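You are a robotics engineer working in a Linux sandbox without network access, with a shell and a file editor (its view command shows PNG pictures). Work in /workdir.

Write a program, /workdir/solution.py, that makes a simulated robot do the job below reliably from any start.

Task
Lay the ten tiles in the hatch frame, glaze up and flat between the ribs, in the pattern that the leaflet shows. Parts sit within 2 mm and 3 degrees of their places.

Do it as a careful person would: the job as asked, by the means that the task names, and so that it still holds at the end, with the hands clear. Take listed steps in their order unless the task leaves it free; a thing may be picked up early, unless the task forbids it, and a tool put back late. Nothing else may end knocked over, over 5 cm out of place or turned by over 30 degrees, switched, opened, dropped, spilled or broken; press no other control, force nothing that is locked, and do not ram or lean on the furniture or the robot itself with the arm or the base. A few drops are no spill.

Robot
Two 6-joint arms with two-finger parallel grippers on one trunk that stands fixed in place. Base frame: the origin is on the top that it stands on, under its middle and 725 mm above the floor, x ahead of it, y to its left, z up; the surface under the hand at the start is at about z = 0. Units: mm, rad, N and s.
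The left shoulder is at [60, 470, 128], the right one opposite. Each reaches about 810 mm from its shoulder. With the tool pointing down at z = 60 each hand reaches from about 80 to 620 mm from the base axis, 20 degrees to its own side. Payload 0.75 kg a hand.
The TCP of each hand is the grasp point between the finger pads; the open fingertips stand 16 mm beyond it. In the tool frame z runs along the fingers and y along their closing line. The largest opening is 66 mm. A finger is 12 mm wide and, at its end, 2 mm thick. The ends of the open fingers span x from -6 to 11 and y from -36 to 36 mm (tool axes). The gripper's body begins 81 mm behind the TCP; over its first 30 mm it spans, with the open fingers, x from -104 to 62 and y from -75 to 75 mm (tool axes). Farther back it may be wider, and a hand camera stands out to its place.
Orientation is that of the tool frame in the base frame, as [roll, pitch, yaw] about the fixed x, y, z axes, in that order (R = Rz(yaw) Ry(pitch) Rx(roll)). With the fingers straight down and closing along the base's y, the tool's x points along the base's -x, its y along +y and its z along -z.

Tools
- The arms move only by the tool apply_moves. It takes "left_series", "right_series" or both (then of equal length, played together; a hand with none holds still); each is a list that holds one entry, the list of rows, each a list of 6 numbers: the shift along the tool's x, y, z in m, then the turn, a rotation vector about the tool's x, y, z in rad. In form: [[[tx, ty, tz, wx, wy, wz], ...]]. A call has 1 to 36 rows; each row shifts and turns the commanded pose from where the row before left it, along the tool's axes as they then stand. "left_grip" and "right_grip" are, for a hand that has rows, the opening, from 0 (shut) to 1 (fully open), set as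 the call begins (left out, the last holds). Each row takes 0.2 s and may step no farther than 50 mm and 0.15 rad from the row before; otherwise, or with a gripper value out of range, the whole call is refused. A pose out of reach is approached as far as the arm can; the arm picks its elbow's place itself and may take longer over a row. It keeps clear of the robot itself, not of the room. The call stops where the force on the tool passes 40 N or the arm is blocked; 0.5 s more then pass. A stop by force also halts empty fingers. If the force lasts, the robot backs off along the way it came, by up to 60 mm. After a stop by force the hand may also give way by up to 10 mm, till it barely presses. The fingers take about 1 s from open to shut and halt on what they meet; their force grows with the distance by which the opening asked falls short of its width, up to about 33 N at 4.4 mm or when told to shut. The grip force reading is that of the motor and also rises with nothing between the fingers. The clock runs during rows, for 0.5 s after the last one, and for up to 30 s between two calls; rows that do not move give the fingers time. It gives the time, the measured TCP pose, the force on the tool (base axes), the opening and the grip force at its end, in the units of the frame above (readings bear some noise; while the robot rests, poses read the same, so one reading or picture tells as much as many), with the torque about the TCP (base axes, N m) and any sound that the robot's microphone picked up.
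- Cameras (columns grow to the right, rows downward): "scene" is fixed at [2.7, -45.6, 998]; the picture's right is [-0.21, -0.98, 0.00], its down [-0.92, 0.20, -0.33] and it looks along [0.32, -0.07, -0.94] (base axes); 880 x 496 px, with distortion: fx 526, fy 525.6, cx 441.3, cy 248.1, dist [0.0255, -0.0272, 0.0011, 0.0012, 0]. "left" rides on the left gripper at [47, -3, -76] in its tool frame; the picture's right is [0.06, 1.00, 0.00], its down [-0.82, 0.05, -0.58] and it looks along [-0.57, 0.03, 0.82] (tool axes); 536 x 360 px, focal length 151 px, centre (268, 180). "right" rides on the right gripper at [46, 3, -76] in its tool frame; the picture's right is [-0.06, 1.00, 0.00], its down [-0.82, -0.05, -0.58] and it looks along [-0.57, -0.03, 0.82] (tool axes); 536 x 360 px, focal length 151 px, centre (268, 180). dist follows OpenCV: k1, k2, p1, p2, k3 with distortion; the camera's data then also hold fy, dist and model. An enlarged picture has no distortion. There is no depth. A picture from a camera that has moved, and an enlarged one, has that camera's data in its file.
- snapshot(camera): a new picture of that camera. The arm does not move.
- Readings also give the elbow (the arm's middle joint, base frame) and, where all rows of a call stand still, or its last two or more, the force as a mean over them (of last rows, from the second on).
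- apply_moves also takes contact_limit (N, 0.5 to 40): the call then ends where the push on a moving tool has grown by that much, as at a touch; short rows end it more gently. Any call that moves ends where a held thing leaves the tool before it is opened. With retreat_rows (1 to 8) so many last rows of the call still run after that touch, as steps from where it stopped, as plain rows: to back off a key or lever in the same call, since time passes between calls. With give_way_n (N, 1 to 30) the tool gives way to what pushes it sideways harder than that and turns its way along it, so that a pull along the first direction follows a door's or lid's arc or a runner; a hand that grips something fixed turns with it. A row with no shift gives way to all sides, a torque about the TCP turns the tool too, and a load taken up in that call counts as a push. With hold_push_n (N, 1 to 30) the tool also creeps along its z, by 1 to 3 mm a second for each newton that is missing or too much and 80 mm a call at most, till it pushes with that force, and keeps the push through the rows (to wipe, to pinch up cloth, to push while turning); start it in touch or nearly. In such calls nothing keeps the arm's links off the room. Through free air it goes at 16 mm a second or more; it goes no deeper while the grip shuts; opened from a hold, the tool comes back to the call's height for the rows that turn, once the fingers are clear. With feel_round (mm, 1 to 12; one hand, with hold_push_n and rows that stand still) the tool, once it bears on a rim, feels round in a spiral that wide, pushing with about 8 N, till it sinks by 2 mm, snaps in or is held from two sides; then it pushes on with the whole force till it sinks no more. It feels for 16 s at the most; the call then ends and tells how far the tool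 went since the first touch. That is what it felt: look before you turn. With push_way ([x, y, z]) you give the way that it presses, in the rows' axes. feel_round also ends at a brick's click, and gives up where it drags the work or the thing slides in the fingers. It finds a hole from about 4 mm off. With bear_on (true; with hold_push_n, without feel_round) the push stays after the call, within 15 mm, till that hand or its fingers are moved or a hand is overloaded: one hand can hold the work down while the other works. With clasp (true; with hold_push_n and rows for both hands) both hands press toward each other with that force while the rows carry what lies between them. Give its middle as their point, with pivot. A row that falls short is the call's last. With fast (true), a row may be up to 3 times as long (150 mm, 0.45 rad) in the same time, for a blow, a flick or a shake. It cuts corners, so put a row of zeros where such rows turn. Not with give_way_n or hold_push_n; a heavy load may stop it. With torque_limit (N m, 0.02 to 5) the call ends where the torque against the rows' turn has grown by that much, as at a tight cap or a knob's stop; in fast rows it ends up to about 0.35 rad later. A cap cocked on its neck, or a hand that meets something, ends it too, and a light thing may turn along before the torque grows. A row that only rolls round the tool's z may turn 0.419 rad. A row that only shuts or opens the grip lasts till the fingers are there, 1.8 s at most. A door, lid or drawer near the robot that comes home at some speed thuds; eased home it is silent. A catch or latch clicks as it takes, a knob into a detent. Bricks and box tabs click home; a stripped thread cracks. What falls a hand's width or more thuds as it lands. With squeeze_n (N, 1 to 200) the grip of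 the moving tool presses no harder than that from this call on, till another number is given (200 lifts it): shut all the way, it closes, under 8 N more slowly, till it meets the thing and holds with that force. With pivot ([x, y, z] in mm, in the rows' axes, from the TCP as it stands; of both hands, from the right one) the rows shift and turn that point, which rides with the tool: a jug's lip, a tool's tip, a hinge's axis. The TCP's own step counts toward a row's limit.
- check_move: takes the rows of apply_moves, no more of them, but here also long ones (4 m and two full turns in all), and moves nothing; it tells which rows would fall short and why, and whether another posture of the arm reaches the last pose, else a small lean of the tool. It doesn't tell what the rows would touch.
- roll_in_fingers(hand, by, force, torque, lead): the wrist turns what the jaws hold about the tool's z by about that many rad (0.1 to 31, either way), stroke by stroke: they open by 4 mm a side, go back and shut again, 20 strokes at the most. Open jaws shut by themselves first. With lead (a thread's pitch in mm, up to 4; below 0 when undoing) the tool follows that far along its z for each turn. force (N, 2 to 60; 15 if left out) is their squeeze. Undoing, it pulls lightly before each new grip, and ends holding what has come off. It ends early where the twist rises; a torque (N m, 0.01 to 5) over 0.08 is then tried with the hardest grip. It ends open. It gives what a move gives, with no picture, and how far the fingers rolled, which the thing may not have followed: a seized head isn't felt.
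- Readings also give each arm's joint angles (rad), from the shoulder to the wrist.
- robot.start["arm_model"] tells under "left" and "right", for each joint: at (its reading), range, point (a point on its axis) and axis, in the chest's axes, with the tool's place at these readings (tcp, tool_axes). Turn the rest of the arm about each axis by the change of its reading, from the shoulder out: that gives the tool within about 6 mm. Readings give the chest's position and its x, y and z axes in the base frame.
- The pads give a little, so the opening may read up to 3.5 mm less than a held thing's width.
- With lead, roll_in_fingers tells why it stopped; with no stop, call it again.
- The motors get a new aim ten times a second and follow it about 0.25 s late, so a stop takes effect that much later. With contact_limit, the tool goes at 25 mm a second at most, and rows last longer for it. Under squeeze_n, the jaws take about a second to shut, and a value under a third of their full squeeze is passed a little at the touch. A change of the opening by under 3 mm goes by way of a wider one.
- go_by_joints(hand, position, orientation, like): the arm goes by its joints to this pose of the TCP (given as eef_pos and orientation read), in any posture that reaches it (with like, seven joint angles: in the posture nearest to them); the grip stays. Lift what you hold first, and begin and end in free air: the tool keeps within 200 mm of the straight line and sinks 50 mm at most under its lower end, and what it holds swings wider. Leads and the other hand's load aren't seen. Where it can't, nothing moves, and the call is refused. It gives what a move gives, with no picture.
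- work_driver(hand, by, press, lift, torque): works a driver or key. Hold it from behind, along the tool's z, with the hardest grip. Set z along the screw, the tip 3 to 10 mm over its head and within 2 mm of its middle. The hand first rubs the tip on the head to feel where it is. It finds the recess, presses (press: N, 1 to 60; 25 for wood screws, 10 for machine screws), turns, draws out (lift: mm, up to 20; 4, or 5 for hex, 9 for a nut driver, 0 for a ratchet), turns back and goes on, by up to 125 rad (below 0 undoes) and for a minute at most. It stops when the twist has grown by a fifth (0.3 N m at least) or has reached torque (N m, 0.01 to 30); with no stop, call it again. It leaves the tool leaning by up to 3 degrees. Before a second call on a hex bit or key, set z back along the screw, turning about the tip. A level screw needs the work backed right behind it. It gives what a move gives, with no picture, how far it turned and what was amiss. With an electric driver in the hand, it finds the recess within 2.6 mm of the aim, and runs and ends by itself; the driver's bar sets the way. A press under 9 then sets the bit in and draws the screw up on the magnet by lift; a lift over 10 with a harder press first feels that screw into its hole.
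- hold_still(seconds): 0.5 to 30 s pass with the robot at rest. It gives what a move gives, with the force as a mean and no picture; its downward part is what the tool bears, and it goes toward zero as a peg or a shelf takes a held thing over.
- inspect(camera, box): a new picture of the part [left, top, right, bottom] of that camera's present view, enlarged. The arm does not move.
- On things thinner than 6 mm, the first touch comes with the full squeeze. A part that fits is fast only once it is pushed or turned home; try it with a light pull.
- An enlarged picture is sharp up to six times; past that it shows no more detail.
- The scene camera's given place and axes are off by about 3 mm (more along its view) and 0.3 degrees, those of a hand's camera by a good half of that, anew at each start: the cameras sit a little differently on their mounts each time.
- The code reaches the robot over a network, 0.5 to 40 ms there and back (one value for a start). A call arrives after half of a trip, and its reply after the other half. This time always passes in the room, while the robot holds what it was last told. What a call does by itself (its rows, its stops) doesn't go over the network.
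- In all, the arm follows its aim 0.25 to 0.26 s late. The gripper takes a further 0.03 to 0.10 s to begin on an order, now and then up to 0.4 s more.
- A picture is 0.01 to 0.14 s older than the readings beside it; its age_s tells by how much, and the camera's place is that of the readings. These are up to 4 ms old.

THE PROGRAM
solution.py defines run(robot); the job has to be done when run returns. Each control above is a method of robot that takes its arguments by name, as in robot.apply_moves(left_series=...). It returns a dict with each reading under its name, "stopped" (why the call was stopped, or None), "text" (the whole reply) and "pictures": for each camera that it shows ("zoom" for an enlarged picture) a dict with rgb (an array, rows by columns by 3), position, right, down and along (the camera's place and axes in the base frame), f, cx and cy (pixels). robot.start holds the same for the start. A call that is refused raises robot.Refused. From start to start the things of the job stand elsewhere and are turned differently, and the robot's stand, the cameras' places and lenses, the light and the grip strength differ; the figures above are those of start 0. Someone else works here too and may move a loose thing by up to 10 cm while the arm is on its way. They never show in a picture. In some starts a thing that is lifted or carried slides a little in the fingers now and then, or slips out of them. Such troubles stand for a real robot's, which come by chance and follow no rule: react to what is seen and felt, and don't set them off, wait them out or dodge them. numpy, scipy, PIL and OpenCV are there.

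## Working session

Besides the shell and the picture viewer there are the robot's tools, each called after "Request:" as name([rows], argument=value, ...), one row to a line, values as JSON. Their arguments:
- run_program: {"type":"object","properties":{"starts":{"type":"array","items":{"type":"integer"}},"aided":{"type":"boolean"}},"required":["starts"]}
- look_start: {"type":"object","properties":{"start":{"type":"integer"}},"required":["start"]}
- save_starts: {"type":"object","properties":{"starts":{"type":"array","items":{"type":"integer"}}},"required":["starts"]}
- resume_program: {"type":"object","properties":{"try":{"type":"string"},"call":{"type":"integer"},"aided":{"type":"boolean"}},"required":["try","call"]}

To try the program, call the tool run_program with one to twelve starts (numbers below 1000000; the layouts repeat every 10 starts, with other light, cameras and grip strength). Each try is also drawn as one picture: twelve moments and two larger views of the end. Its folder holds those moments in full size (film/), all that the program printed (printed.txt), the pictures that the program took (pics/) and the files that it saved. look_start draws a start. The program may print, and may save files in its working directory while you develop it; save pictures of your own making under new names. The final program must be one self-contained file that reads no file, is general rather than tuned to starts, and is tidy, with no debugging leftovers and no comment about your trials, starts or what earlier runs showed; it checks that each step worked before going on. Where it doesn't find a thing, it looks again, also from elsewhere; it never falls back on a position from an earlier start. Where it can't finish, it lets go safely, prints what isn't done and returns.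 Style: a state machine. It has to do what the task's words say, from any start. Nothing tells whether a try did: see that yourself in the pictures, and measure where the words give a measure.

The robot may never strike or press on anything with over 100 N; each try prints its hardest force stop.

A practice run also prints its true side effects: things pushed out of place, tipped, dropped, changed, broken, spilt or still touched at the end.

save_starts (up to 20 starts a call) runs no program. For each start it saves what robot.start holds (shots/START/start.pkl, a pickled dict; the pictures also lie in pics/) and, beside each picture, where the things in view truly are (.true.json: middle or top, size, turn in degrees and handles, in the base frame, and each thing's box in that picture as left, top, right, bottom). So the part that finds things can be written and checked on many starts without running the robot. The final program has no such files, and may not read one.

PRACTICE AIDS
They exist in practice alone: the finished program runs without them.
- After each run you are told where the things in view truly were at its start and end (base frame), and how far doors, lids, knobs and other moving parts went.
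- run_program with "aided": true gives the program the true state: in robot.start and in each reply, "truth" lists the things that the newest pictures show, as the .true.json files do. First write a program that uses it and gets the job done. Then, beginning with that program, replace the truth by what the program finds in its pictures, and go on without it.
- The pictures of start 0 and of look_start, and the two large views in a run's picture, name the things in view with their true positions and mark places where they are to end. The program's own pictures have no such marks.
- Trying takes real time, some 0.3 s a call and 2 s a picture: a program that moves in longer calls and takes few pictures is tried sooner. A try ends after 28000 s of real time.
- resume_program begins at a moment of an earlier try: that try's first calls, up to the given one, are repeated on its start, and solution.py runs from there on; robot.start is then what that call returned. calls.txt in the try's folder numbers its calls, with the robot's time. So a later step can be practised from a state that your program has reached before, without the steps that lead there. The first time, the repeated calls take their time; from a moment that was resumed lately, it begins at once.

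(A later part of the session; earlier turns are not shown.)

Request:
run_program(starts=[1500,555553,2741,5123,6364,45128,67369,11746], aided=true)

```text
start 1500: the program ran to its end; ended at 1152 s after 681 calls; force stops 0; side effects: none; picture: runs/029_start1500/film.png
truly, at the start (base frame, mm): hatch frame middle [294.0, -190.0, 7.0], turned -88.0 degrees; long tile middle [260.0, -356.0, 5.0], turned 5.0 degrees; long tile middle [522.0, 86.0, 5.0], turned -60.0 degrees; long tile middle [469.0, -467.0, 5.0], turned -67.0 degrees; long tile middle [266.0, -13.0, 5.0], turned 25.0 degrees; square tile middle [211.0, -460.0, 5.0], turned -70.0 degrees; square tile middle [287.0, 184.0, 5.0], turned -63.0 degrees; narrow tile middle [351.0, 94.0, 5.0], turned -97.0 degrees; narrow tile middle [375.0, -346.0, 5.0], turned 15.0 degrees; narrow tile middle [181.0, 125.0, 5.0], turned 17.0 degrees; narrow tile middle [380.0, -445.0, 5.0], turned -12.0 degrees; leaflet middle [667.0, -254.0, 133.0], turned -86.0 degrees
truly, at the end (base frame, mm): hatch frame middle [294.0, -190.0, 7.0], turned -88.0 degrees; long tile middle [339.0, -241.0, 13.0], turned -89.0 degrees; long tile middle [232.0, -140.0, 13.0], turned 92.0 degrees; long tile middle [262.0, -269.0, 13.0], turned -178.0 degrees; long tile middle [308.0, -112.0, 13.0], turned 2.0 degrees; square tile middle [285.0, -165.0, 13.0], turned 2.0 degrees; square tile middle [286.0, -216.0, 13.0], turned -88.0 degrees; narrow tile middle [234.0, -205.0, 13.0], turned 2.0 degrees; narrow tile middle [323.0, -163.0, 13.0], turned -88.0 degrees; narrow tile middle [235.0, -231.0, 13.0], turned -178.0 degrees; narrow tile middle [350.0, -162.0, 13.0], turned -88.0 degrees
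All ten tiles are laid.

start 555553: the program ran to its end; ended at 2726 s after 1609 calls; force stops 0; side effects: none; picture: runs/029_start555553/film.png
truly, at the start (base frame, mm): hatch frame middle [289.0, -176.0, 7.0], turned -110.0 degrees; long tile middle [193.0, -386.0, 5.0], turned 12.0 degrees; long tile middle [473.0, 170.0, 5.0], turned -91.0 degrees; long tile middle [409.0, -482.0, 5.0], turned -116.0 degrees; long tile middle [175.0, 59.0, 5.0], turned 7.0 degrees; square tile middle [297.0, -396.0, 5.0], turned -54.0 degrees; square tile middle [383.0, 164.0, 5.0], turned -82.0 degrees; narrow tile middle [351.0, 34.0, 5.0], turned -53.0 degrees; narrow tile middle [472.0, -252.0, 5.0], turned -10.0 degrees; narrow tile middle [388.0, 274.0, 5.0], turned -24.0 degrees; narrow tile middle [373.0, -588.0, 5.0], turned 11.0 degrees; leaflet middle [660.0, -281.0, 133.0], turned -83.0 degrees
truly, at the end (base frame, mm): hatch frame middle [288.0, -176.0, 7.0], turned -110.0 degrees; long tile middle [249.0, -106.0, 13.0], turned 70.0 degrees; long tile middle [312.0, -239.0, 13.0], turned 70.0 degrees; long tile middle [331.0, -109.0, 13.0], turned 160.0 degrees; long tile middle [230.0, -237.0, 13.0], turned 160.0 degrees; square tile middle [289.0, -149.0, 13.0], turned 70.0 degrees; square tile middle [271.0, -197.0, 13.0], turned -110.0 degrees; narrow tile middle [227.0, -167.0, 13.0], turned -20.0 degrees; narrow tile middle [218.0, -193.0, 13.0], turned -20.0 degrees; narrow tile middle [326.0, -161.0, 13.0], turned -110.0 degrees; narrow tile middle [350.0, -170.0, 13.0], turned 70.0 degrees; leaflet middle [660.0, -281.0, 133.0], turned -83.0 degrees
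All ten tiles are laid.

start 2741: the program ran to its end; ended at 963 s after 586 calls; force stops 0; side effects: none; picture: runs/029_start2741/film.png
truly, at the start (base frame, mm): hatch frame middle [279.0, -131.0, 7.0], turned -94.0 degrees; long tile middle [244.0, -306.0, 5.0], turned -14.0 degrees; long tile middle [521.0, 135.0, 5.0], turned -57.0 degrees; long tile middle [413.0, -519.0, 5.0], turned -69.0 degrees; long tile middle [183.0, 68.0, 5.0], turned -5.0 degrees; square tile middle [320.0, -490.0, 5.0], turned -75.0 degrees; square tile middle [334.0, 123.0, 5.0], turned -95.0 degrees; narrow tile middle [412.0, 84.0, 5.0], turned -52.0 degrees; narrow tile middle [352.0, -360.0, 5.0], turned 25.0 degrees; narrow tile middle [208.0, 192.0, 5.0], turned -1.0 degrees; narrow tile middle [266.0, -559.0, 5.0], turned 33.0 degrees; leaflet middle [623.0, -213.0, 133.0], turned -108.0 degrees
truly, at the end (base frame, mm): hatch frame middle [279.0, -133.0, 7.0], turned -95.0 degrees; long tile middle [318.0, -188.0, 13.0], turned -95.0 degrees; long tile middle [223.0, -76.0, 13.0], turned -95.0 degrees; long tile middle [238.0, -208.0, 13.0], turned 175.0 degrees; long tile middle [303.0, -57.0, 13.0], turned -5.0 degrees; square tile middle [272.0, -107.0, 13.0], turned -5.0 degrees; square tile middle [268.0, -158.0, 13.0], turned -95.0 degrees; narrow tile middle [217.0, -141.0, 13.0], turned -4.0 degrees; narrow tile middle [311.0, -110.0, 13.0], turned 85.0 degrees; narrow tile middle [215.0, -167.0, 13.0], turned -5.0 degrees; narrow tile middle [337.0, -112.0, 13.0], turned 85.0 degrees
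carry_over was interrupted: stopped in row 12 (right hand): the held thing left the tool; the commanded pose is now the measured one
seek_frame was interrupted: stopped in row 9 (right hand): the held thing left the tool; the commanded pose is now the measured one
carry_over was interrupted: stopped in row 12 (left hand): the held thing left the tool; the commanded pose is now the measured one
All ten tiles are laid.

start 5123: the program ran to its end; ended at 1255 s after 765 calls; force stops 0; side effects: none; picture: runs/029_start5123/film.png
truly, at the start (base frame, mm): hatch frame middle [289.0, -176.0, 7.0], turned -110.0 degrees; long tile middle [193.0, -386.0, 5.0], turned 12.0 degrees; long tile middle [473.0, 170.0, 5.0], turned -91.0 degrees; long tile middle [409.0, -482.0, 5.0], turned -116.0 degrees; long tile middle [175.0, 59.0, 5.0], turned 7.0 degrees; square tile middle [297.0, -396.0, 5.0], turned -54.0 degrees; square tile middle [383.0, 164.0, 5.0], turned -82.0 degrees; narrow tile middle [351.0, 34.0, 5.0], turned -53.0 degrees; narrow tile middle [472.0, -252.0, 5.0], turned -10.0 degrees; narrow tile middle [388.0, 274.0, 5.0], turned -24.0 degrees; narrow tile middle [373.0, -588.0, 5.0], turned 11.0 degrees; leaflet middle [660.0, -281.0, 133.0], turned -83.0 degrees
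truly, at the end (base frame, mm): hatch frame middle [287.0, -178.0, 7.0], turned -110.0 degrees; long tile middle [310.0, -241.0, 13.0], turned -110.0 degrees; long tile middle [248.0, -109.0, 13.0], turned -110.0 degrees; long tile middle [330.0, -111.0, 13.0], turned 160.0 degrees; long tile middle [229.0, -240.0, 13.0], turned 160.0 degrees; square tile middle [288.0, -151.0, 13.0], turned 70.0 degrees; square tile middle [270.0, -200.0, 13.0], turned -20.0 degrees; narrow tile middle [227.0, -169.0, 13.0], turned -20.0 degrees; narrow tile middle [217.0, -193.0, 13.0], turned -20.0 degrees; narrow tile middle [325.0, -164.0, 13.0], turned -110.0 degrees; narrow tile middle [350.0, -173.0, 13.0], turned 70.0 degrees; leaflet middle [660.0, -281.0, 133.0], turned -83.0 degrees
carry_over was interrupted: stopped in row 10 (right hand): the held thing left the tool; the commanded pose is now the measured one
lay was interrupted: stopped in row 8 (right hand): the held thing left the tool; the commanded pose is now the measured one
set_down was interrupted: stopped in row 4 (left hand): the held thing left the tool; the commanded pose is now the measured one
seek_frame was interrupted: stopped in row 14 (right hand): the held thing left the tool; the commanded pose is now the measured one
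All ten tiles are laid.

start 6364: the program ran to its end; ended at 1150 s after 662 calls; force stops 0; side effects: none; picture: runs/029_start6364/film.png
truly, at the start (base frame, mm): hatch frame middle [358.0, 73.0, 7.0], turned -124.0 degrees; long tile middle [152.0, -33.0, 5.0], turned -11.0 degrees; long tile middle [478.0, 437.0, 5.0], turned -95.0 degrees; long tile middle [430.0, -255.0, 5.0], turned -85.0 degrees; long tile middle [211.0, 272.0, 5.0], turned -2.0 degrees; square tile middle [278.0, -145.0, 5.0], turned -57.0 degrees; square tile middle [257.0, 432.0, 5.0], turned -95.0 degrees; narrow tile middle [483.0, 329.0, 5.0], turned -96.0 degrees; narrow tile middle [487.0, -107.0, 5.0], turned -31.0 degrees; narrow tile middle [341.0, 505.0, 5.0], turned 8.0 degrees; narrow tile middle [184.0, -248.0, 5.0], turned -22.0 degrees; leaflet middle [680.0, 74.0, 133.0], turned -92.0 degrees
truly, at the end (base frame, mm): hatch frame middle [360.0, 72.0, 7.0], turned -124.0 degrees; long tile middle [366.0, 5.0, 13.0], turned -124.0 degrees; long tile middle [339.0, 149.0, 13.0], turned -124.0 degrees; long tile middle [288.0, 27.0, 13.0], turned -34.0 degrees; long tile middle [419.0, 126.0, 13.0], turned -34.0 degrees; square tile middle [368.0, 97.0, 13.0], turned 146.0 degrees; square tile middle [338.0, 55.0, 13.0], turned -124.0 degrees; narrow tile middle [303.0, 95.0, 13.0], turned 146.0 degrees; narrow tile middle [287.0, 74.0, 13.0], turned 146.0 degrees; narrow tile middle [400.0, 76.0, 13.0], turned -124.0 degrees; narrow tile middle [422.0, 62.0, 13.0], turned -125.0 degrees
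All ten tiles are laid.

start 45128: the program ran to its end; ended at 3615 s after 2201 calls; force stops 0; side effects: none; picture: runs/029_start45128/film.png
truly, at the start (base frame, mm): hatch frame middle [351.0, -144.0, 7.0], turned -98.0 degrees; long tile middle [162.0, -330.0, 5.0], turned -2.0 degrees; long tile middle [525.0, 144.0, 5.0], turned -101.0 degrees; long tile middle [488.0, -403.0, 5.0], turned -92.0 degrees; long tile middle [272.0, 32.0, 5.0], turned -1.0 degrees; square tile middle [266.0, -433.0, 5.0], turned -110.0 degrees; square tile middle [422.0, 185.0, 5.0], turned -119.0 degrees; narrow tile middle [460.0, 21.0, 5.0], turned -77.0 degrees; narrow tile middle [402.0, -398.0, 5.0], turned -27.0 degrees; narrow tile middle [281.0, 201.0, 5.0], turned 14.0 degrees; narrow tile middle [370.0, -515.0, 5.0], turned 25.0 degrees; leaflet middle [641.0, -235.0, 133.0], turned -92.0 degrees
truly, at the end (base frame, mm): hatch frame middle [349.0, -148.0, 7.0], turned -97.0 degrees; long tile middle [296.0, -89.0, 13.0], turned 83.0 degrees; long tile middle [386.0, -205.0, 13.0], turned 82.0 degrees; long tile middle [377.0, -73.0, 13.0], turned 173.0 degrees; long tile middle [305.0, -221.0, 13.0], turned -7.0 degrees; square tile middle [344.0, -121.0, 13.0], turned -7.0 degrees; square tile middle [338.0, -173.0, 13.0], turned -97.0 degrees; narrow tile middle [287.0, -154.0, 13.0], turned -7.0 degrees; narrow tile middle [382.0, -125.0, 13.0], turned -97.0 degrees; narrow tile middle [284.0, -179.0, 13.0], turned 173.0 degrees; narrow tile middle [409.0, -130.0, 13.0], turned 83.0 degrees
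All ten tiles are laid.

start 67369: the program ran to its end; ended at 1108 s after 650 calls; force stops 0; side effects: none; picture: runs/029_start67369/film.png
truly, at the start (base frame, mm): hatch frame middle [335.0, -118.0, 7.0], turned -92.0 degrees; long tile middle [395.0, -291.0, 5.0], turned -2.0 degrees; long tile middle [454.0, 200.0, 5.0], turned -91.0 degrees; long tile middle [394.0, -533.0, 5.0], turned -81.0 degrees; long tile middle [153.0, 52.0, 5.0], turned -13.0 degrees; square tile middle [269.0, -408.0, 5.0], turned -87.0 degrees; square tile middle [177.0, 177.0, 5.0], turned -114.0 degrees; narrow tile middle [318.0, 129.0, 5.0], turned -119.0 degrees; narrow tile middle [421.0, -375.0, 5.0], turned -23.0 degrees; narrow tile middle [354.0, 196.0, 5.0], turned 36.0 degrees; narrow tile middle [296.0, -597.0, 5.0], turned -4.0 degrees; leaflet middle [614.0, -256.0, 133.0], turned -105.0 degrees
truly, at the end (base frame, mm): hatch frame middle [334.0, -119.0, 7.0], turned -92.0 degrees; long tile middle [377.0, -171.0, 13.0], turned 89.0 degrees; long tile middle [276.0, -65.0, 13.0], turned 88.0 degrees; long tile middle [354.0, -42.0, 13.0], turned -2.0 degrees; long tile middle [297.0, -196.0, 13.0], turned 178.0 degrees; square tile middle [326.0, -93.0, 13.0], turned -2.0 degrees; square tile middle [325.0, -144.0, 13.0], turned 178.0 degrees; narrow tile middle [274.0, -129.0, 13.0], turned 178.0 degrees; narrow tile middle [365.0, -94.0, 13.0], turned -92.0 degrees; narrow tile middle [273.0, -156.0, 13.0], turned 178.0 degrees; narrow tile middle [392.0, -94.0, 13.0], turned 88.0 degrees; leaflet middle [614.0, -256.0, 133.0], turned -105.0 degrees
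All ten tiles are laid.

start 11746: the program ran to its end; ended at 939 s after 545 calls; force stops 0; side effects: none; picture: runs/029_start11746/film.png
truly, at the start (base frame, mm): hatch frame middle [329.0, 67.0, 7.0], turned -102.0 degrees; long tile middle [284.0, -122.0, 5.0], turned 7.0 degrees; long tile middle [487.0, 330.0, 5.0], turned -74.0 degrees; long tile middle [505.0, -148.0, 5.0], turned -89.0 degrees; long tile middle [137.0, 249.0, 5.0], turned 30.0 degrees; square tile middle [350.0, -223.0, 5.0], turned -84.0 degrees; square tile middle [358.0, 400.0, 5.0], turned -106.0 degrees; narrow tile middle [372.0, 258.0, 5.0], turned -110.0 degrees; narrow tile middle [415.0, -133.0, 5.0], turned -3.0 degrees; narrow tile middle [302.0, 488.0, 5.0], turned 25.0 degrees; narrow tile middle [447.0, -315.0, 5.0], turned -16.0 degrees; leaflet middle [678.0, 19.0, 133.0], turned -88.0 degrees
truly, at the end (base frame, mm): hatch frame middle [330.0, 69.0, 7.0], turned -102.0 degrees; long tile middle [361.0, 9.0, 13.0], turned 77.0 degrees; long tile middle [282.0, 132.0, 13.0], turned 78.0 degrees; long tile middle [280.0, 0.0, 13.0], turned -12.0 degrees; long tile middle [364.0, 141.0, 13.0], turned 168.0 degrees; square tile middle [327.0, 96.0, 13.0], turned -102.0 degrees; square tile middle [316.0, 46.0, 13.0], turned 168.0 degrees; narrow tile middle [390.0, 83.0, 13.0], turned -102.0 degrees; narrow tile middle [262.0, 44.0, 13.0], turned -11.0 degrees; narrow tile middle [365.0, 88.0, 13.0], turned 78.0 degrees; narrow tile middle [268.0, 69.0, 13.0], turned -12.0 degrees
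All ten tiles are laid.
```

```bash
cd /workdir && cp dev/sol_027.py solution.py && python3 dev/story.py 029_start1500 029_start555553 029_start45128 029_start2741 029_start5123 029_start6364 029_start67369 029_start11746 | cut -c1-420 | grep -a "==\|spoil\|survey\|real\|review"
```

```text
== 029_start1500 survey@0
74 159s blue(-26,0): Ar g spoil@84 c seek_frame@87 set_back@89 c seek_frame@91 set_back@93 c seek_frame@95 set_back@97 down survey@104 yelr [0.5/-0.5] Ar g c lay(4) [0.4/-0.1]
242 482s red(39,-52): Al49 g down spoil@252 down Ar23 g c lay(4) [0.2/0.4]
475 806s cream(78,-26): Ar g spoil@487 c seek_frame@490 set_back@493 c seek_frame@496 set_back@499 c seek_frame@502 set_back@505 down survey@511 yelr [0.5/-0.2] blur [0.3/-0.1] blar [0.8/0.4] redr [0.4/0.3] redr [0.5/0.3] blar [0.7/1.3] tear [0.9/-0.1] tear [0.9/0.4] crer [0.3/0.2] Ar g c lay(3) [0.1/0.2]
620 1072s review@620 yelr [0.5/0.1] blur [0.2/0.1] blar [0.5/1.1] redr [0.3/-0.1] redr [0.4/0.3] blar [1.3/0.5] tear [0.6/0.0] tear [0.5/-0.0] crer [0.5/0.3] crer [0.0/0.3]
680 1145s review@680
 681 1152 real 1696 cpu 130
== 029_start555553 survey@0
88 212s blue(-26,0): Ar g spoil@96 c lay(3) [n1 0.8/3.2 RIDE3/21?] Ar g c lay(3) [n0 0.0/0.0?] Ar g c seek_frame@151 set_back@153 c lay(4) [n1 0.4/1.1?] Ar g c lay(3) [n0 0.0/0.0?] Ar(5) rub [n1 0.3/2.7?] Ar(5) rub [n0 0.0/0.0?] Ar g c seek_frame@224 set_back@226 c lay(2) [n1 0.3/0.3?] Ar(5) rub [n1 4.6/-0.5?] Ar g c lay(3) [n0 0.0/0.0?] Ar(5) rub [n0 0.0/0.0?] Ar g c lay(4) [n1 0.3/2.3?] Ar g c lay(4) [n1 0.5/2.0?] 
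410 748s black(-26,65): Ar49 g c seek_frame@422 set_back@424 c seek_frame@426 set_back@428 c seek_frame@430 set_back@432 down survey@439 yelr [1.1/2.0] rub [0.4/0.4] blur [n0 0.0/0.0?] Ar49 g c lay(1) set_back@506 c lay(2) [0.9/1.1?] rub [0.3/0.7]
530 994s red(-26,39): Al49 g down spoil@538 down Ar49 g c lay(4) [n1 2.0/-0.1?] Ar49(3) rub [n1 1.7/-0.3?] Ar49(3) rub [0.8/1.3]
793 1394s cream(-78,26): Ar g spoil@804 c seek_frame@806 set_back@808 c seek_frame@810 set_back@812 c seek_frame@814 set_back@816 down survey@823 yelr [0.3/-0.1] blur [n1 2.0/3.3?] blar [0.3/0.8] redr [0.6/0.6] redr [0.4/0.2] blar [0.7/0.8] tear [0.9/0.2] tear [1.4/0.8] Ar g c lay set_back@914 c lay set_back@919 c lay set_back@924 down yelr [0.4/0.1] blur [n1 2.8/5.8?] blar [0.6/1.1] redr [0.5/0.2] redr [0.8/0.2] bla
997 1752s cream(-78,26): Ar g c lay set_back@1015 c lay set_back@1020 c lay set_back@1025 down yelr [0.5/-0.0] blur [n1 2.0/4.3?] blar [0.5/0.8] redr [0.5/0.0] redr [0.6/0.3] blar [0.7/1.3] tear [0.4/-0.4] tear [0.9/1.1] Ar g c seek_frame@1101 set_back@1103 c lay set_back@1107 c lay set_back@1112 down yelr [0.4/-0.1] blur [n1 1.8/4.6?] blar [n1 1.2/1.9?] redr survey@1140 redr [0.5/0.2] redr [0.7/0.4] blar survey@1186
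1470 2556s review@1470 yelr [0.4/0.2] blur [n1 3.8/8.4?] blar [0.2/1.0] redr [0.4/0.2] redr [0.8/0.3] blar [0.5/1.1] tear [0.4/-0.3] tear [0.7/0.6] crer [0.3/-0.0]
1608 2722s review@1608
 1609 2726 real 4635 cpu 619
== 029_start45128 survey@0
77 161s blue(-26,0): Ar g spoil@85 c seek_frame@87 set_back@89 c lay(3) [n0 0.0/0.0?] Ar(5) rub [n0 0.0/0.0?] Ar(5) g c lay(6) [n0 0.0/0.0?] Ar(5) rub [n0 0.0/0.0?] Ar(5) g c lay(3) [n0 0.0/0.0?] Ar(5) rub [n1 3.6/2.6?] Ar(5) g c lay(4) [n0 0.0/0.0?] Ar(5) rub [n1 3.0/6.8?] Ar(5) g c lay(2) [n1 3.7/2.3?] Ar(5) rub [n0 0.0/0.0?] Ar(5) g c lay(3) [n1 2.1/7.7?] Ar(5) rub [n1 3.9/3.3?] Ar(5) g c lay(4) [n1 0.4/1.6?] Ar g
407 727s black(-26,65): Ar23 g c lay(3) [n0 0.0/0.0 RIDE5/22?] Ar23 Ar23 g blocked@449 Ar23(3) rub blocked@457 [n0 0.0/0.0 RIDE5/22?] Ar23 Ar23(3) rub blocked@474 [n0 0.0/0.0?] Ar23 Ar23 g blocked@496 Ar49 Ar49 g c seek_frame@514 set_back@516 c seek_frame@518 set_back@520 c seek_frame@522 set_back@524 down survey@530 yelr [0.4/-0.1] blur [n1 5.3/3.4?] Ar23 g c lay(2) recover@588 set_back@591 c lay(4) [0.9/0.6?] rub [
645 1193s red(39,-52): Al49 g down spoil@655 down Ar23 g c lay(3) [0.5/0.2]
1739 2892s cream(78,-26): Ar g spoil@1749 c seek_frame@1751 set_back@1754 c seek_frame@1757 set_back@1760 c seek_frame@1763 set_back@1766 down survey@1772 yelr [0.4/0.1] blur [n1 3.5/7.0?] blar [0.7/1.0] redr [0.7/-0.0] redr [0.2/0.2] blar [0.4/1.5] tear [0.3/-0.2] Ar g blocked@1849 Al g down Ar g blocked@1881 blocked@1884 blocked@1887 Ar g blocked@1899 Al g down Ar g blocked@1927 blocked@1930 blocked@1938 Ar g block
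2062 3446s review@2062 yelr [0.3/0.0] blur [n1 2.0/3.2?] blar [0.8/0.7] redr [0.8/0.1] redr [0.2/0.3] blar [0.6/0.8] tear [0.3/0.0] crer [0.5/0.3]
2200 3610s review@2200
 2201 3615 real 5738 cpu 777
== 029_start2741 survey@0
27 78s yellow(26,0): Al g down Ar g spoil@59 c STOP@60:slip recover@60 seek_tile@62 Ar g c seek_frame@78 set_back@80 c seek_frame@82 set_back@84 c seek_frame@86 STOP@87:slip recover@87 seek_tile@89 survey@91 Ar Ar(10) g c lay(3) [0.2/-0.2]
233 426s red(39,-52): Al49 g down spoil@245 down Ar23 g c lay(3) [0.4/0.1]
393 666s teal(-52,-52): Al Al g spoil@407 c STOP@408:slip recover@408 seek_tile@410 Ar Ar g c seek_frame@436 set_back@438 c lay(4) [0.8/-0.0]
515 857s review@515 yelr [0.2/0.1] blur [0.6/-0.0] blar [1.0/0.6] redr [0.7/-0.2] redr [0.5/0.5] blar [0.4/1.1] tear [0.4/-0.3] tear [0.6/0.1] crer [1.3/1.9] rub [1.1/1.9] crer [0.4/-0.1]
585 956s review@585
 586 963 real 1429 cpu 112
== 029_start5123 survey@0
74 145s blue(-26,0): Ar g spoil@88 c STOP@89:slip recover@89 seek_tile@91 Ar Ar g c lay(2) [n0 0.0/0.0?] Ar g c lay(3) [n1 0.5/0.8?] Ar g c lay(4) [n0 0.0/0.0?] Ar(5) rub [n1 0.9/1.8?] Ar(5) rub [n1 1.3/0.2]
308 556s red(-26,39): Al49 g down spoil@316 down Ar49 g c lay set_back@343 c lay set_back@348 c lay set_back@353 down yelr [0.1/0.0] blur [n0 0.0/0.0?] blar [0.8/0.5]
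609 988s cream(-78,26): Ar g spoil@622 c seek_frame@624 set_back@626 c seek_frame@628 STOP@629:slip recover@629 seek_tile@631 survey@633 Ar g c lay(3) [0.6/-0.1]
704 1170s review@704 yelr [0.5/0.0] blur [0.4/-0.0] blar [0.5/1.5] redr [0.5/-0.4] redr [0.8/0.3] blar [n1 0.7/0.2] tear [0.5/0.4] tear [0.5/0.1] crer [0.6/0.3] crer [0.1/0.1]
764 1249s review@764
 765 1255 real 1903 cpu 196
== 029_start6364 survey@0
35 66s blue(-26,0): Ar g down Al g spoil@65 c seek_frame@67 set_back@69 c seek_frame@71 set_back@73 c seek_frame@75 set_back@77 down survey@84 yell [0.4/-0.2] Al g c lay(3) [0.6/-0.0]
228 424s red(39,-52): Ar23 g down spoil@240 down Al23 g c lay(2) [0.8/0.3]
456 747s cream(78,-26): Ar g spoil@464 c seek_frame@466 set_back@468 c seek_frame@470 set_back@472 c seek_frame@474 set_back@476 down survey@483 yell [0.7/-0.0] blul [0.8/-0.2] blal [n1 0.5/0.3?] redl [0.4/0.7] redl [0.8/0.6] blal [0.3/1.5] teal [0.9/0.1] teal [0.9/0.1] crel [0.6/0.2]
598 1035s review@598 yell [0.6/-0.0] blul [0.8/-0.2] blal [n1 1.0/0.1] redl [0.7/0.4] redl [0.8/0.7] blal [0.2/1.8] teal [0.6/0.0] teal [1.0/0.1] crel [0.6/0.5] crel [0.4/0.2]
661 1142s review@661
 662 1150 real 1682 cpu 127
== 029_start67369 survey@0
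11 34s yellow(26,0): Al g Al Al g down Ar g spoil@48 c seek_frame@50 set_back@52 c seek_frame@54 set_back@56 c seek_frame@58 set_back@60 down survey@67 Ar g c lay(4) [0.3/0.2]
204 367s red(39,-52): Al49 g down spoil@212 down Ar23 g c lay(3) [0.7/0.2]
340 587s teal(-52,-52): Al g down Ar g spoil@369 c seek_frame@371 set_back@373 c seek_frame@375 set_back@377 c seek_frame@379 set_back@381 down survey@388 yelr [0.1/-0.1] blur [0.5/0.0] blar [0.2/0.6] redr [0.7/0.1] redr [0.5/0.1] blar [n1 0.5/1.5?] tear [n1 0.5/-0.4?]
589 1021s review@589 yelr [0.1/0.0] blur [0.8/0.1] blar [0.2/0.8] redr [0.5/-0.1] redr [0.7/0.3] blar [0.8/1.6] tear [0.6/-0.1] tear [0.7/-0.1] crer [0.2/-0.2] crer [0.6/0.1]
649 1104s review@649
 650 1108 real 1705 cpu 123
== 029_start11746 survey@0
10 30s yellow(26,0): Al g spoil@20 c seek_frame@22 set_back@24 c lay(3) [0.3/-0.3]
348 552s cream(78,-26): Ar g spoil@356 c seek_frame@358 set_back@360 c seek_frame@362 set_back@364 c seek_frame@366 set_back@368 down survey@375 yell [0.2/-0.1] blul [0.3/-0.1] blal [0.6/0.8] redl [0.4/0.3] redl [0.4/0.5] blal [1.3/0.7] tear [0.5/0.4] teal [0.5/0.3] crel [0.5/0.2] Ar g c lay(2) [0.8/-0.1]
478 810s review@478 yell [0.7/0.2] blul [0.2/0.1] blal [0.4/0.7] redl [0.3/0.4] redl [0.4/0.3] blal [1.3/0.8] tear [0.4/0.8] teal [0.6/0.3] crel [0.5/0.1] crel [0.5/0.3]
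544 932s review@544
 545 938 real 1405 cpu 107
```

```bash
cd /workdir && for r in 555553 45128 1500 6364; do echo == $r; grep -a "spot\|SPOIL\|LISTED" runs/029_start$r/log.txt | cut -c1-250 | head -32; done
```

```text
== 555553
   5     8     spot 36.0 False 
   7    14     spot 196.0 False 
  10    27     spot 196.0 False 
  13    38     spot 196.0 False 
  16    51     spot 196.0 True [ 270.7 -165.9    0.    -0.    -0.  -110. ]
  37   117    LISTED [('yellow', 380, 167), ('blue', 297, -394), ('black', 375, -588), ('red', 470, -250), ('red', 379, 278), ('teal', 194, -385), ('teal', 462, 175), ('cream', 410, -478), ('cream', 172, 64), ('black', 346, 38)]
  96   223 SPOIL frame 53.35945454284822 {'blind': False}
 153   312     spot 36.0 False 
 226   444     spot 36.0 False 
 370   692     spot 36.0 False 
 424   773     spot 36.0 False 
 428   784     spot 36.0 False 
 432   795     spot 36.0 False 
 441   811     spot 36.0 False 
 443   817     spot 196.0 False 
 445   820     spot 196.0 False 
 447   822     spot 196.0 False 
 450   838     spot 196.0 False 
 452   840     spot 196.0 True [ 281.7 -176.3    0.    -0.    -0.  -106. ]
 469   891    LISTED [('black', 376, -589), ('red', 470, -250), ('red', 381, 276), ('teal', 194, -385), ('teal', 463, 175), ('cream', 410, -478), ('cream', 171, 65), ('black', 346, 38)]
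 538  1007 SPOIL bump cream
 804  1409 SPOIL frame 65.7486037456436 {'blind': True}
 808  1423     spot 36.0 False 
 812  1436     spot 36.0 False 
 816  1447     spot 36.0 False 
 825  1462     spot 36.0 False 
 827  1468     spot 196.0 False 
 829  1471     spot 196.0 False 
 831  1473     spot 196.0 False 
 834  1489     spot 196.0 False 
 836  1491     spot 196.0 True [ 279.5 -176.6    0.    -0.    -0.  -108. ]
 840  1508    LISTED [('cream', 410, -480), ('cream', 171, 64)]
== 45128
   5     8     spot 36.0 True [ 338.3 -148.6    0.    -0.    -0.   -96. ]
  27    85    LISTED [('yellow', 422, 185), ('blue', 263, -433), ('black', 459, 20), ('black', 374, -504), ('red', 400, -398), ('red', 281, 202), ('teal', 160, -330), ('teal', 525, 143), ('cream', 272, 34), ('cream', 487, -405)]
  85   177 SPOIL frame 65.76051795309377 {'blind': True}
  89   189     spot 36.0 False 
 516   958     spot 36.0 False 
 520   969     spot 36.0 False 
 524   979     spot 36.0 False 
 532   996     spot 36.0 False 
 534  1001     spot 196.0 False 
 536  1004     spot 196.0 False 
 538  1007     spot 196.0 False 
 543  1024     spot 196.0 False 
 545  1027     spot 196.0 True [ 338.5 -146.3    0.    -0.    -0.   -94. ]
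 549  1043    LISTED [('black', 459, 20), ('black', 173, -25), ('red', 400, -398), ('red', 281, 202), ('teal', 524, 144), ('teal', 160, -331), ('cream', 272, 34), ('cream', 487, -405)]
 655  1206 SPOIL bump cream
 875  1545     spot 36.0 False 
1119  1907     spot 36.0 False 
1197  2021     spot 36.0 False 
1361  2272     spot 36.0 False 
1456  2420     spot 36.0 False 
1542  2551     spot 36.0 False 
1599  2651     spot 36.0 False 
1601  2657     spot 196.0 False 
1603  2660     spot 196.0 False 
1605  2662     spot 196.0 False 
1610  2680     spot 196.0 False 
1612  2682     spot 196.0 True [ 341.6 -144.4    0.    -0.    -0.   -96. ]
1616  2698    LISTED [('teal', 171, -45), ('cream', 293, 32), ('cream', 487, -405)]
1669  2792     spot 36.0 False 
1749  2904 SPOIL frame 53.96458619384114 {'blind': True}
1754  2918     spot 36.0 False 
1760  2937     spot 36.0 False 
== 1500
   5     5     spot 36.0 True [ 285.1 -191.2    0.     0.     0.   -88. ]
  27    81    LISTED [('yellow', 287, 180), ('blue', 211, -461), ('black', 380, -447), ('red', 374, -348), ('red', 180, 116), ('teal', 261, -357), ('teal', 511, 91), ('cream', 469, -465), ('cream', 258, -16), ('black', 342, -250)]
  84   171 SPOIL frame 90.25133417896903 {'blind': True}
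  89   184     spot 36.0 False 
  93   196     spot 36.0 False 
  97   209     spot 36.0 False 
 107   223     spot 36.0 False 
 109   229     spot 196.0 False 
 111   232     spot 196.0 False 
 113   235     spot 196.0 False 
 117   250     spot 196.0 False 
 120   261     spot 196.0 True [ 282.2 -188.4    0.     0.     0.   -86. ]
 140   327    LISTED [('blue', 210, -460), ('black', 380, -447), ('red', 177, 118), ('red', 394, -338), ('teal', 261, -357), ('teal', 513, 95), ('cream', 469, -465), ('cream', 257, -13), ('black', 332, -250)]
 252   495 SPOIL bump cream
 487   823 SPOIL frame 97.99228633058073 {'blind': True}
 493   846     spot 36.0 False 
 499   867     spot 36.0 False 
 505   888     spot 36.0 False 
 513   903     spot 36.0 False 
 515   908     spot 196.0 False 
 517   912     spot 196.0 False 
 519   914     spot 196.0 False 
 523   929     spot 196.0 False 
 526   940     spot 196.0 True [ 281.2 -185.4    0.     0.     0.   -86. ]
 530   956    LISTED [('cream', 471, -467)]
== 6364
   5     8     spot 36.0 True [ 339.7   82.8    0.    -0.    -0.  -124. ]
  10    28    LISTED [('yellow', 255, 440), ('blue', 275, -137), ('black', 480, 337), ('black', 182, -240), ('red', 484, -98), ('red', 338, 513), ('teal', 475, 445), ('teal', 150, -25), ('cream', 208, 281), ('cream', 427, -247)]
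  65   112 SPOIL frame 90.25133417896902 {'blind': True}
  69   124     spot 36.0 False 
  73   136     spot 36.0 False 
  77   150     spot 36.0 False 
  86   168     spot 36.0 False 
  88   175     spot 196.0 False 
  91   188     spot 196.0 True [ 346.1   85.     0.    -0.    -0.  -122. ]
  94   202    LISTED [('blue', 164, 60), ('black', 480, 337), ('black', 182, -239), ('red', 484, -98), ('red', 338, 513), ('teal', 475, 445), ('teal', 150, -25), ('cream', 208, 281), ('cream', 427, -247)]
 240   440 SPOIL bump teal
 464   759 SPOIL frame 67.33940132239239 {'blind': True}
 468   772     spot 36.0 False 
 472   788     spot 36.0 False 
 476   806     spot 36.0 False 
 485   823     spot 36.0 False 
 487   829     spot 196.0 False 
 490   842     spot 196.0 True [ 348.5   77.3    0.    -0.    -0.  -124. ]
 493   856    LISTED [('cream', 428, -247)]
```

```bash
cd /workdir; ls; ls dev; ls runs | tail -30; cmp solution.py dev/sol_027.py && echo same; wc -l src/*.py
```

```text
__pycache__
dev
pics
runs
shots
solution.py
src
start0
v
an1.py
an2.py
an3.py
an4.py
an5.py
an6.py
an7.py
an_post.py
an_post2.py
an_post3.py
an_post4.py
base.py
brief.py
build.sh
data.py
e.py
ends.py
exp_ctl.py
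exp_flip.py
exp_frame.py
exp_map.py
exp_mix.py
exp_off.py
exp_post.py
exp_trunk.py
exp_views.py
fit0.py
foot.py
kin.py
leaf.py
plot.py
replay.py
sol_020.py
sol_027.py
src_010
src_014
src_016
src_020
src_024
src_027
st1.py
st2.py
st3.py
story.py
sub.py
t.py
t2.py
t3.py
t_back.py
t_black.py
t_blk.py
t_blk2.py
t_blk3.py
t_cal.py
t_check.py
t_check2.py
t_chk4.py
t_drive.py
t_edge.py
t_empty.py
t_empty2.py
t_empty3.py
t_find.py
t_fing.py
t_frame.py
t_held.py
t_moved.py
t_plan.py
t_res.py
t_soft.py
t_stand.py
t_tile.py
t_view.py
verify020.py
verify027.py
026_start2310
026_start61
026_start62
026_start68
027_start11746
027_start120450
027_start1500
027_start23987
027_start2741
027_start3982
027_start45128
027_start5123
027_start555553
027_start6364
027_start67369
027_start8505
028_start120450
028_start1500
028_start2741
028_start5123
028_start555553
028_start8505
029_start11746
029_start1500
029_start2741
029_start45128
029_start5123
029_start555553
029_start6364
029_start67369
same
  180 src/a_geom.py
  178 src/b_find.py
  333 src/c_fit.py
  404 src/d_arm.py
  235 src/e_plan.py
  654 src/f_job.py
 1984 total
```

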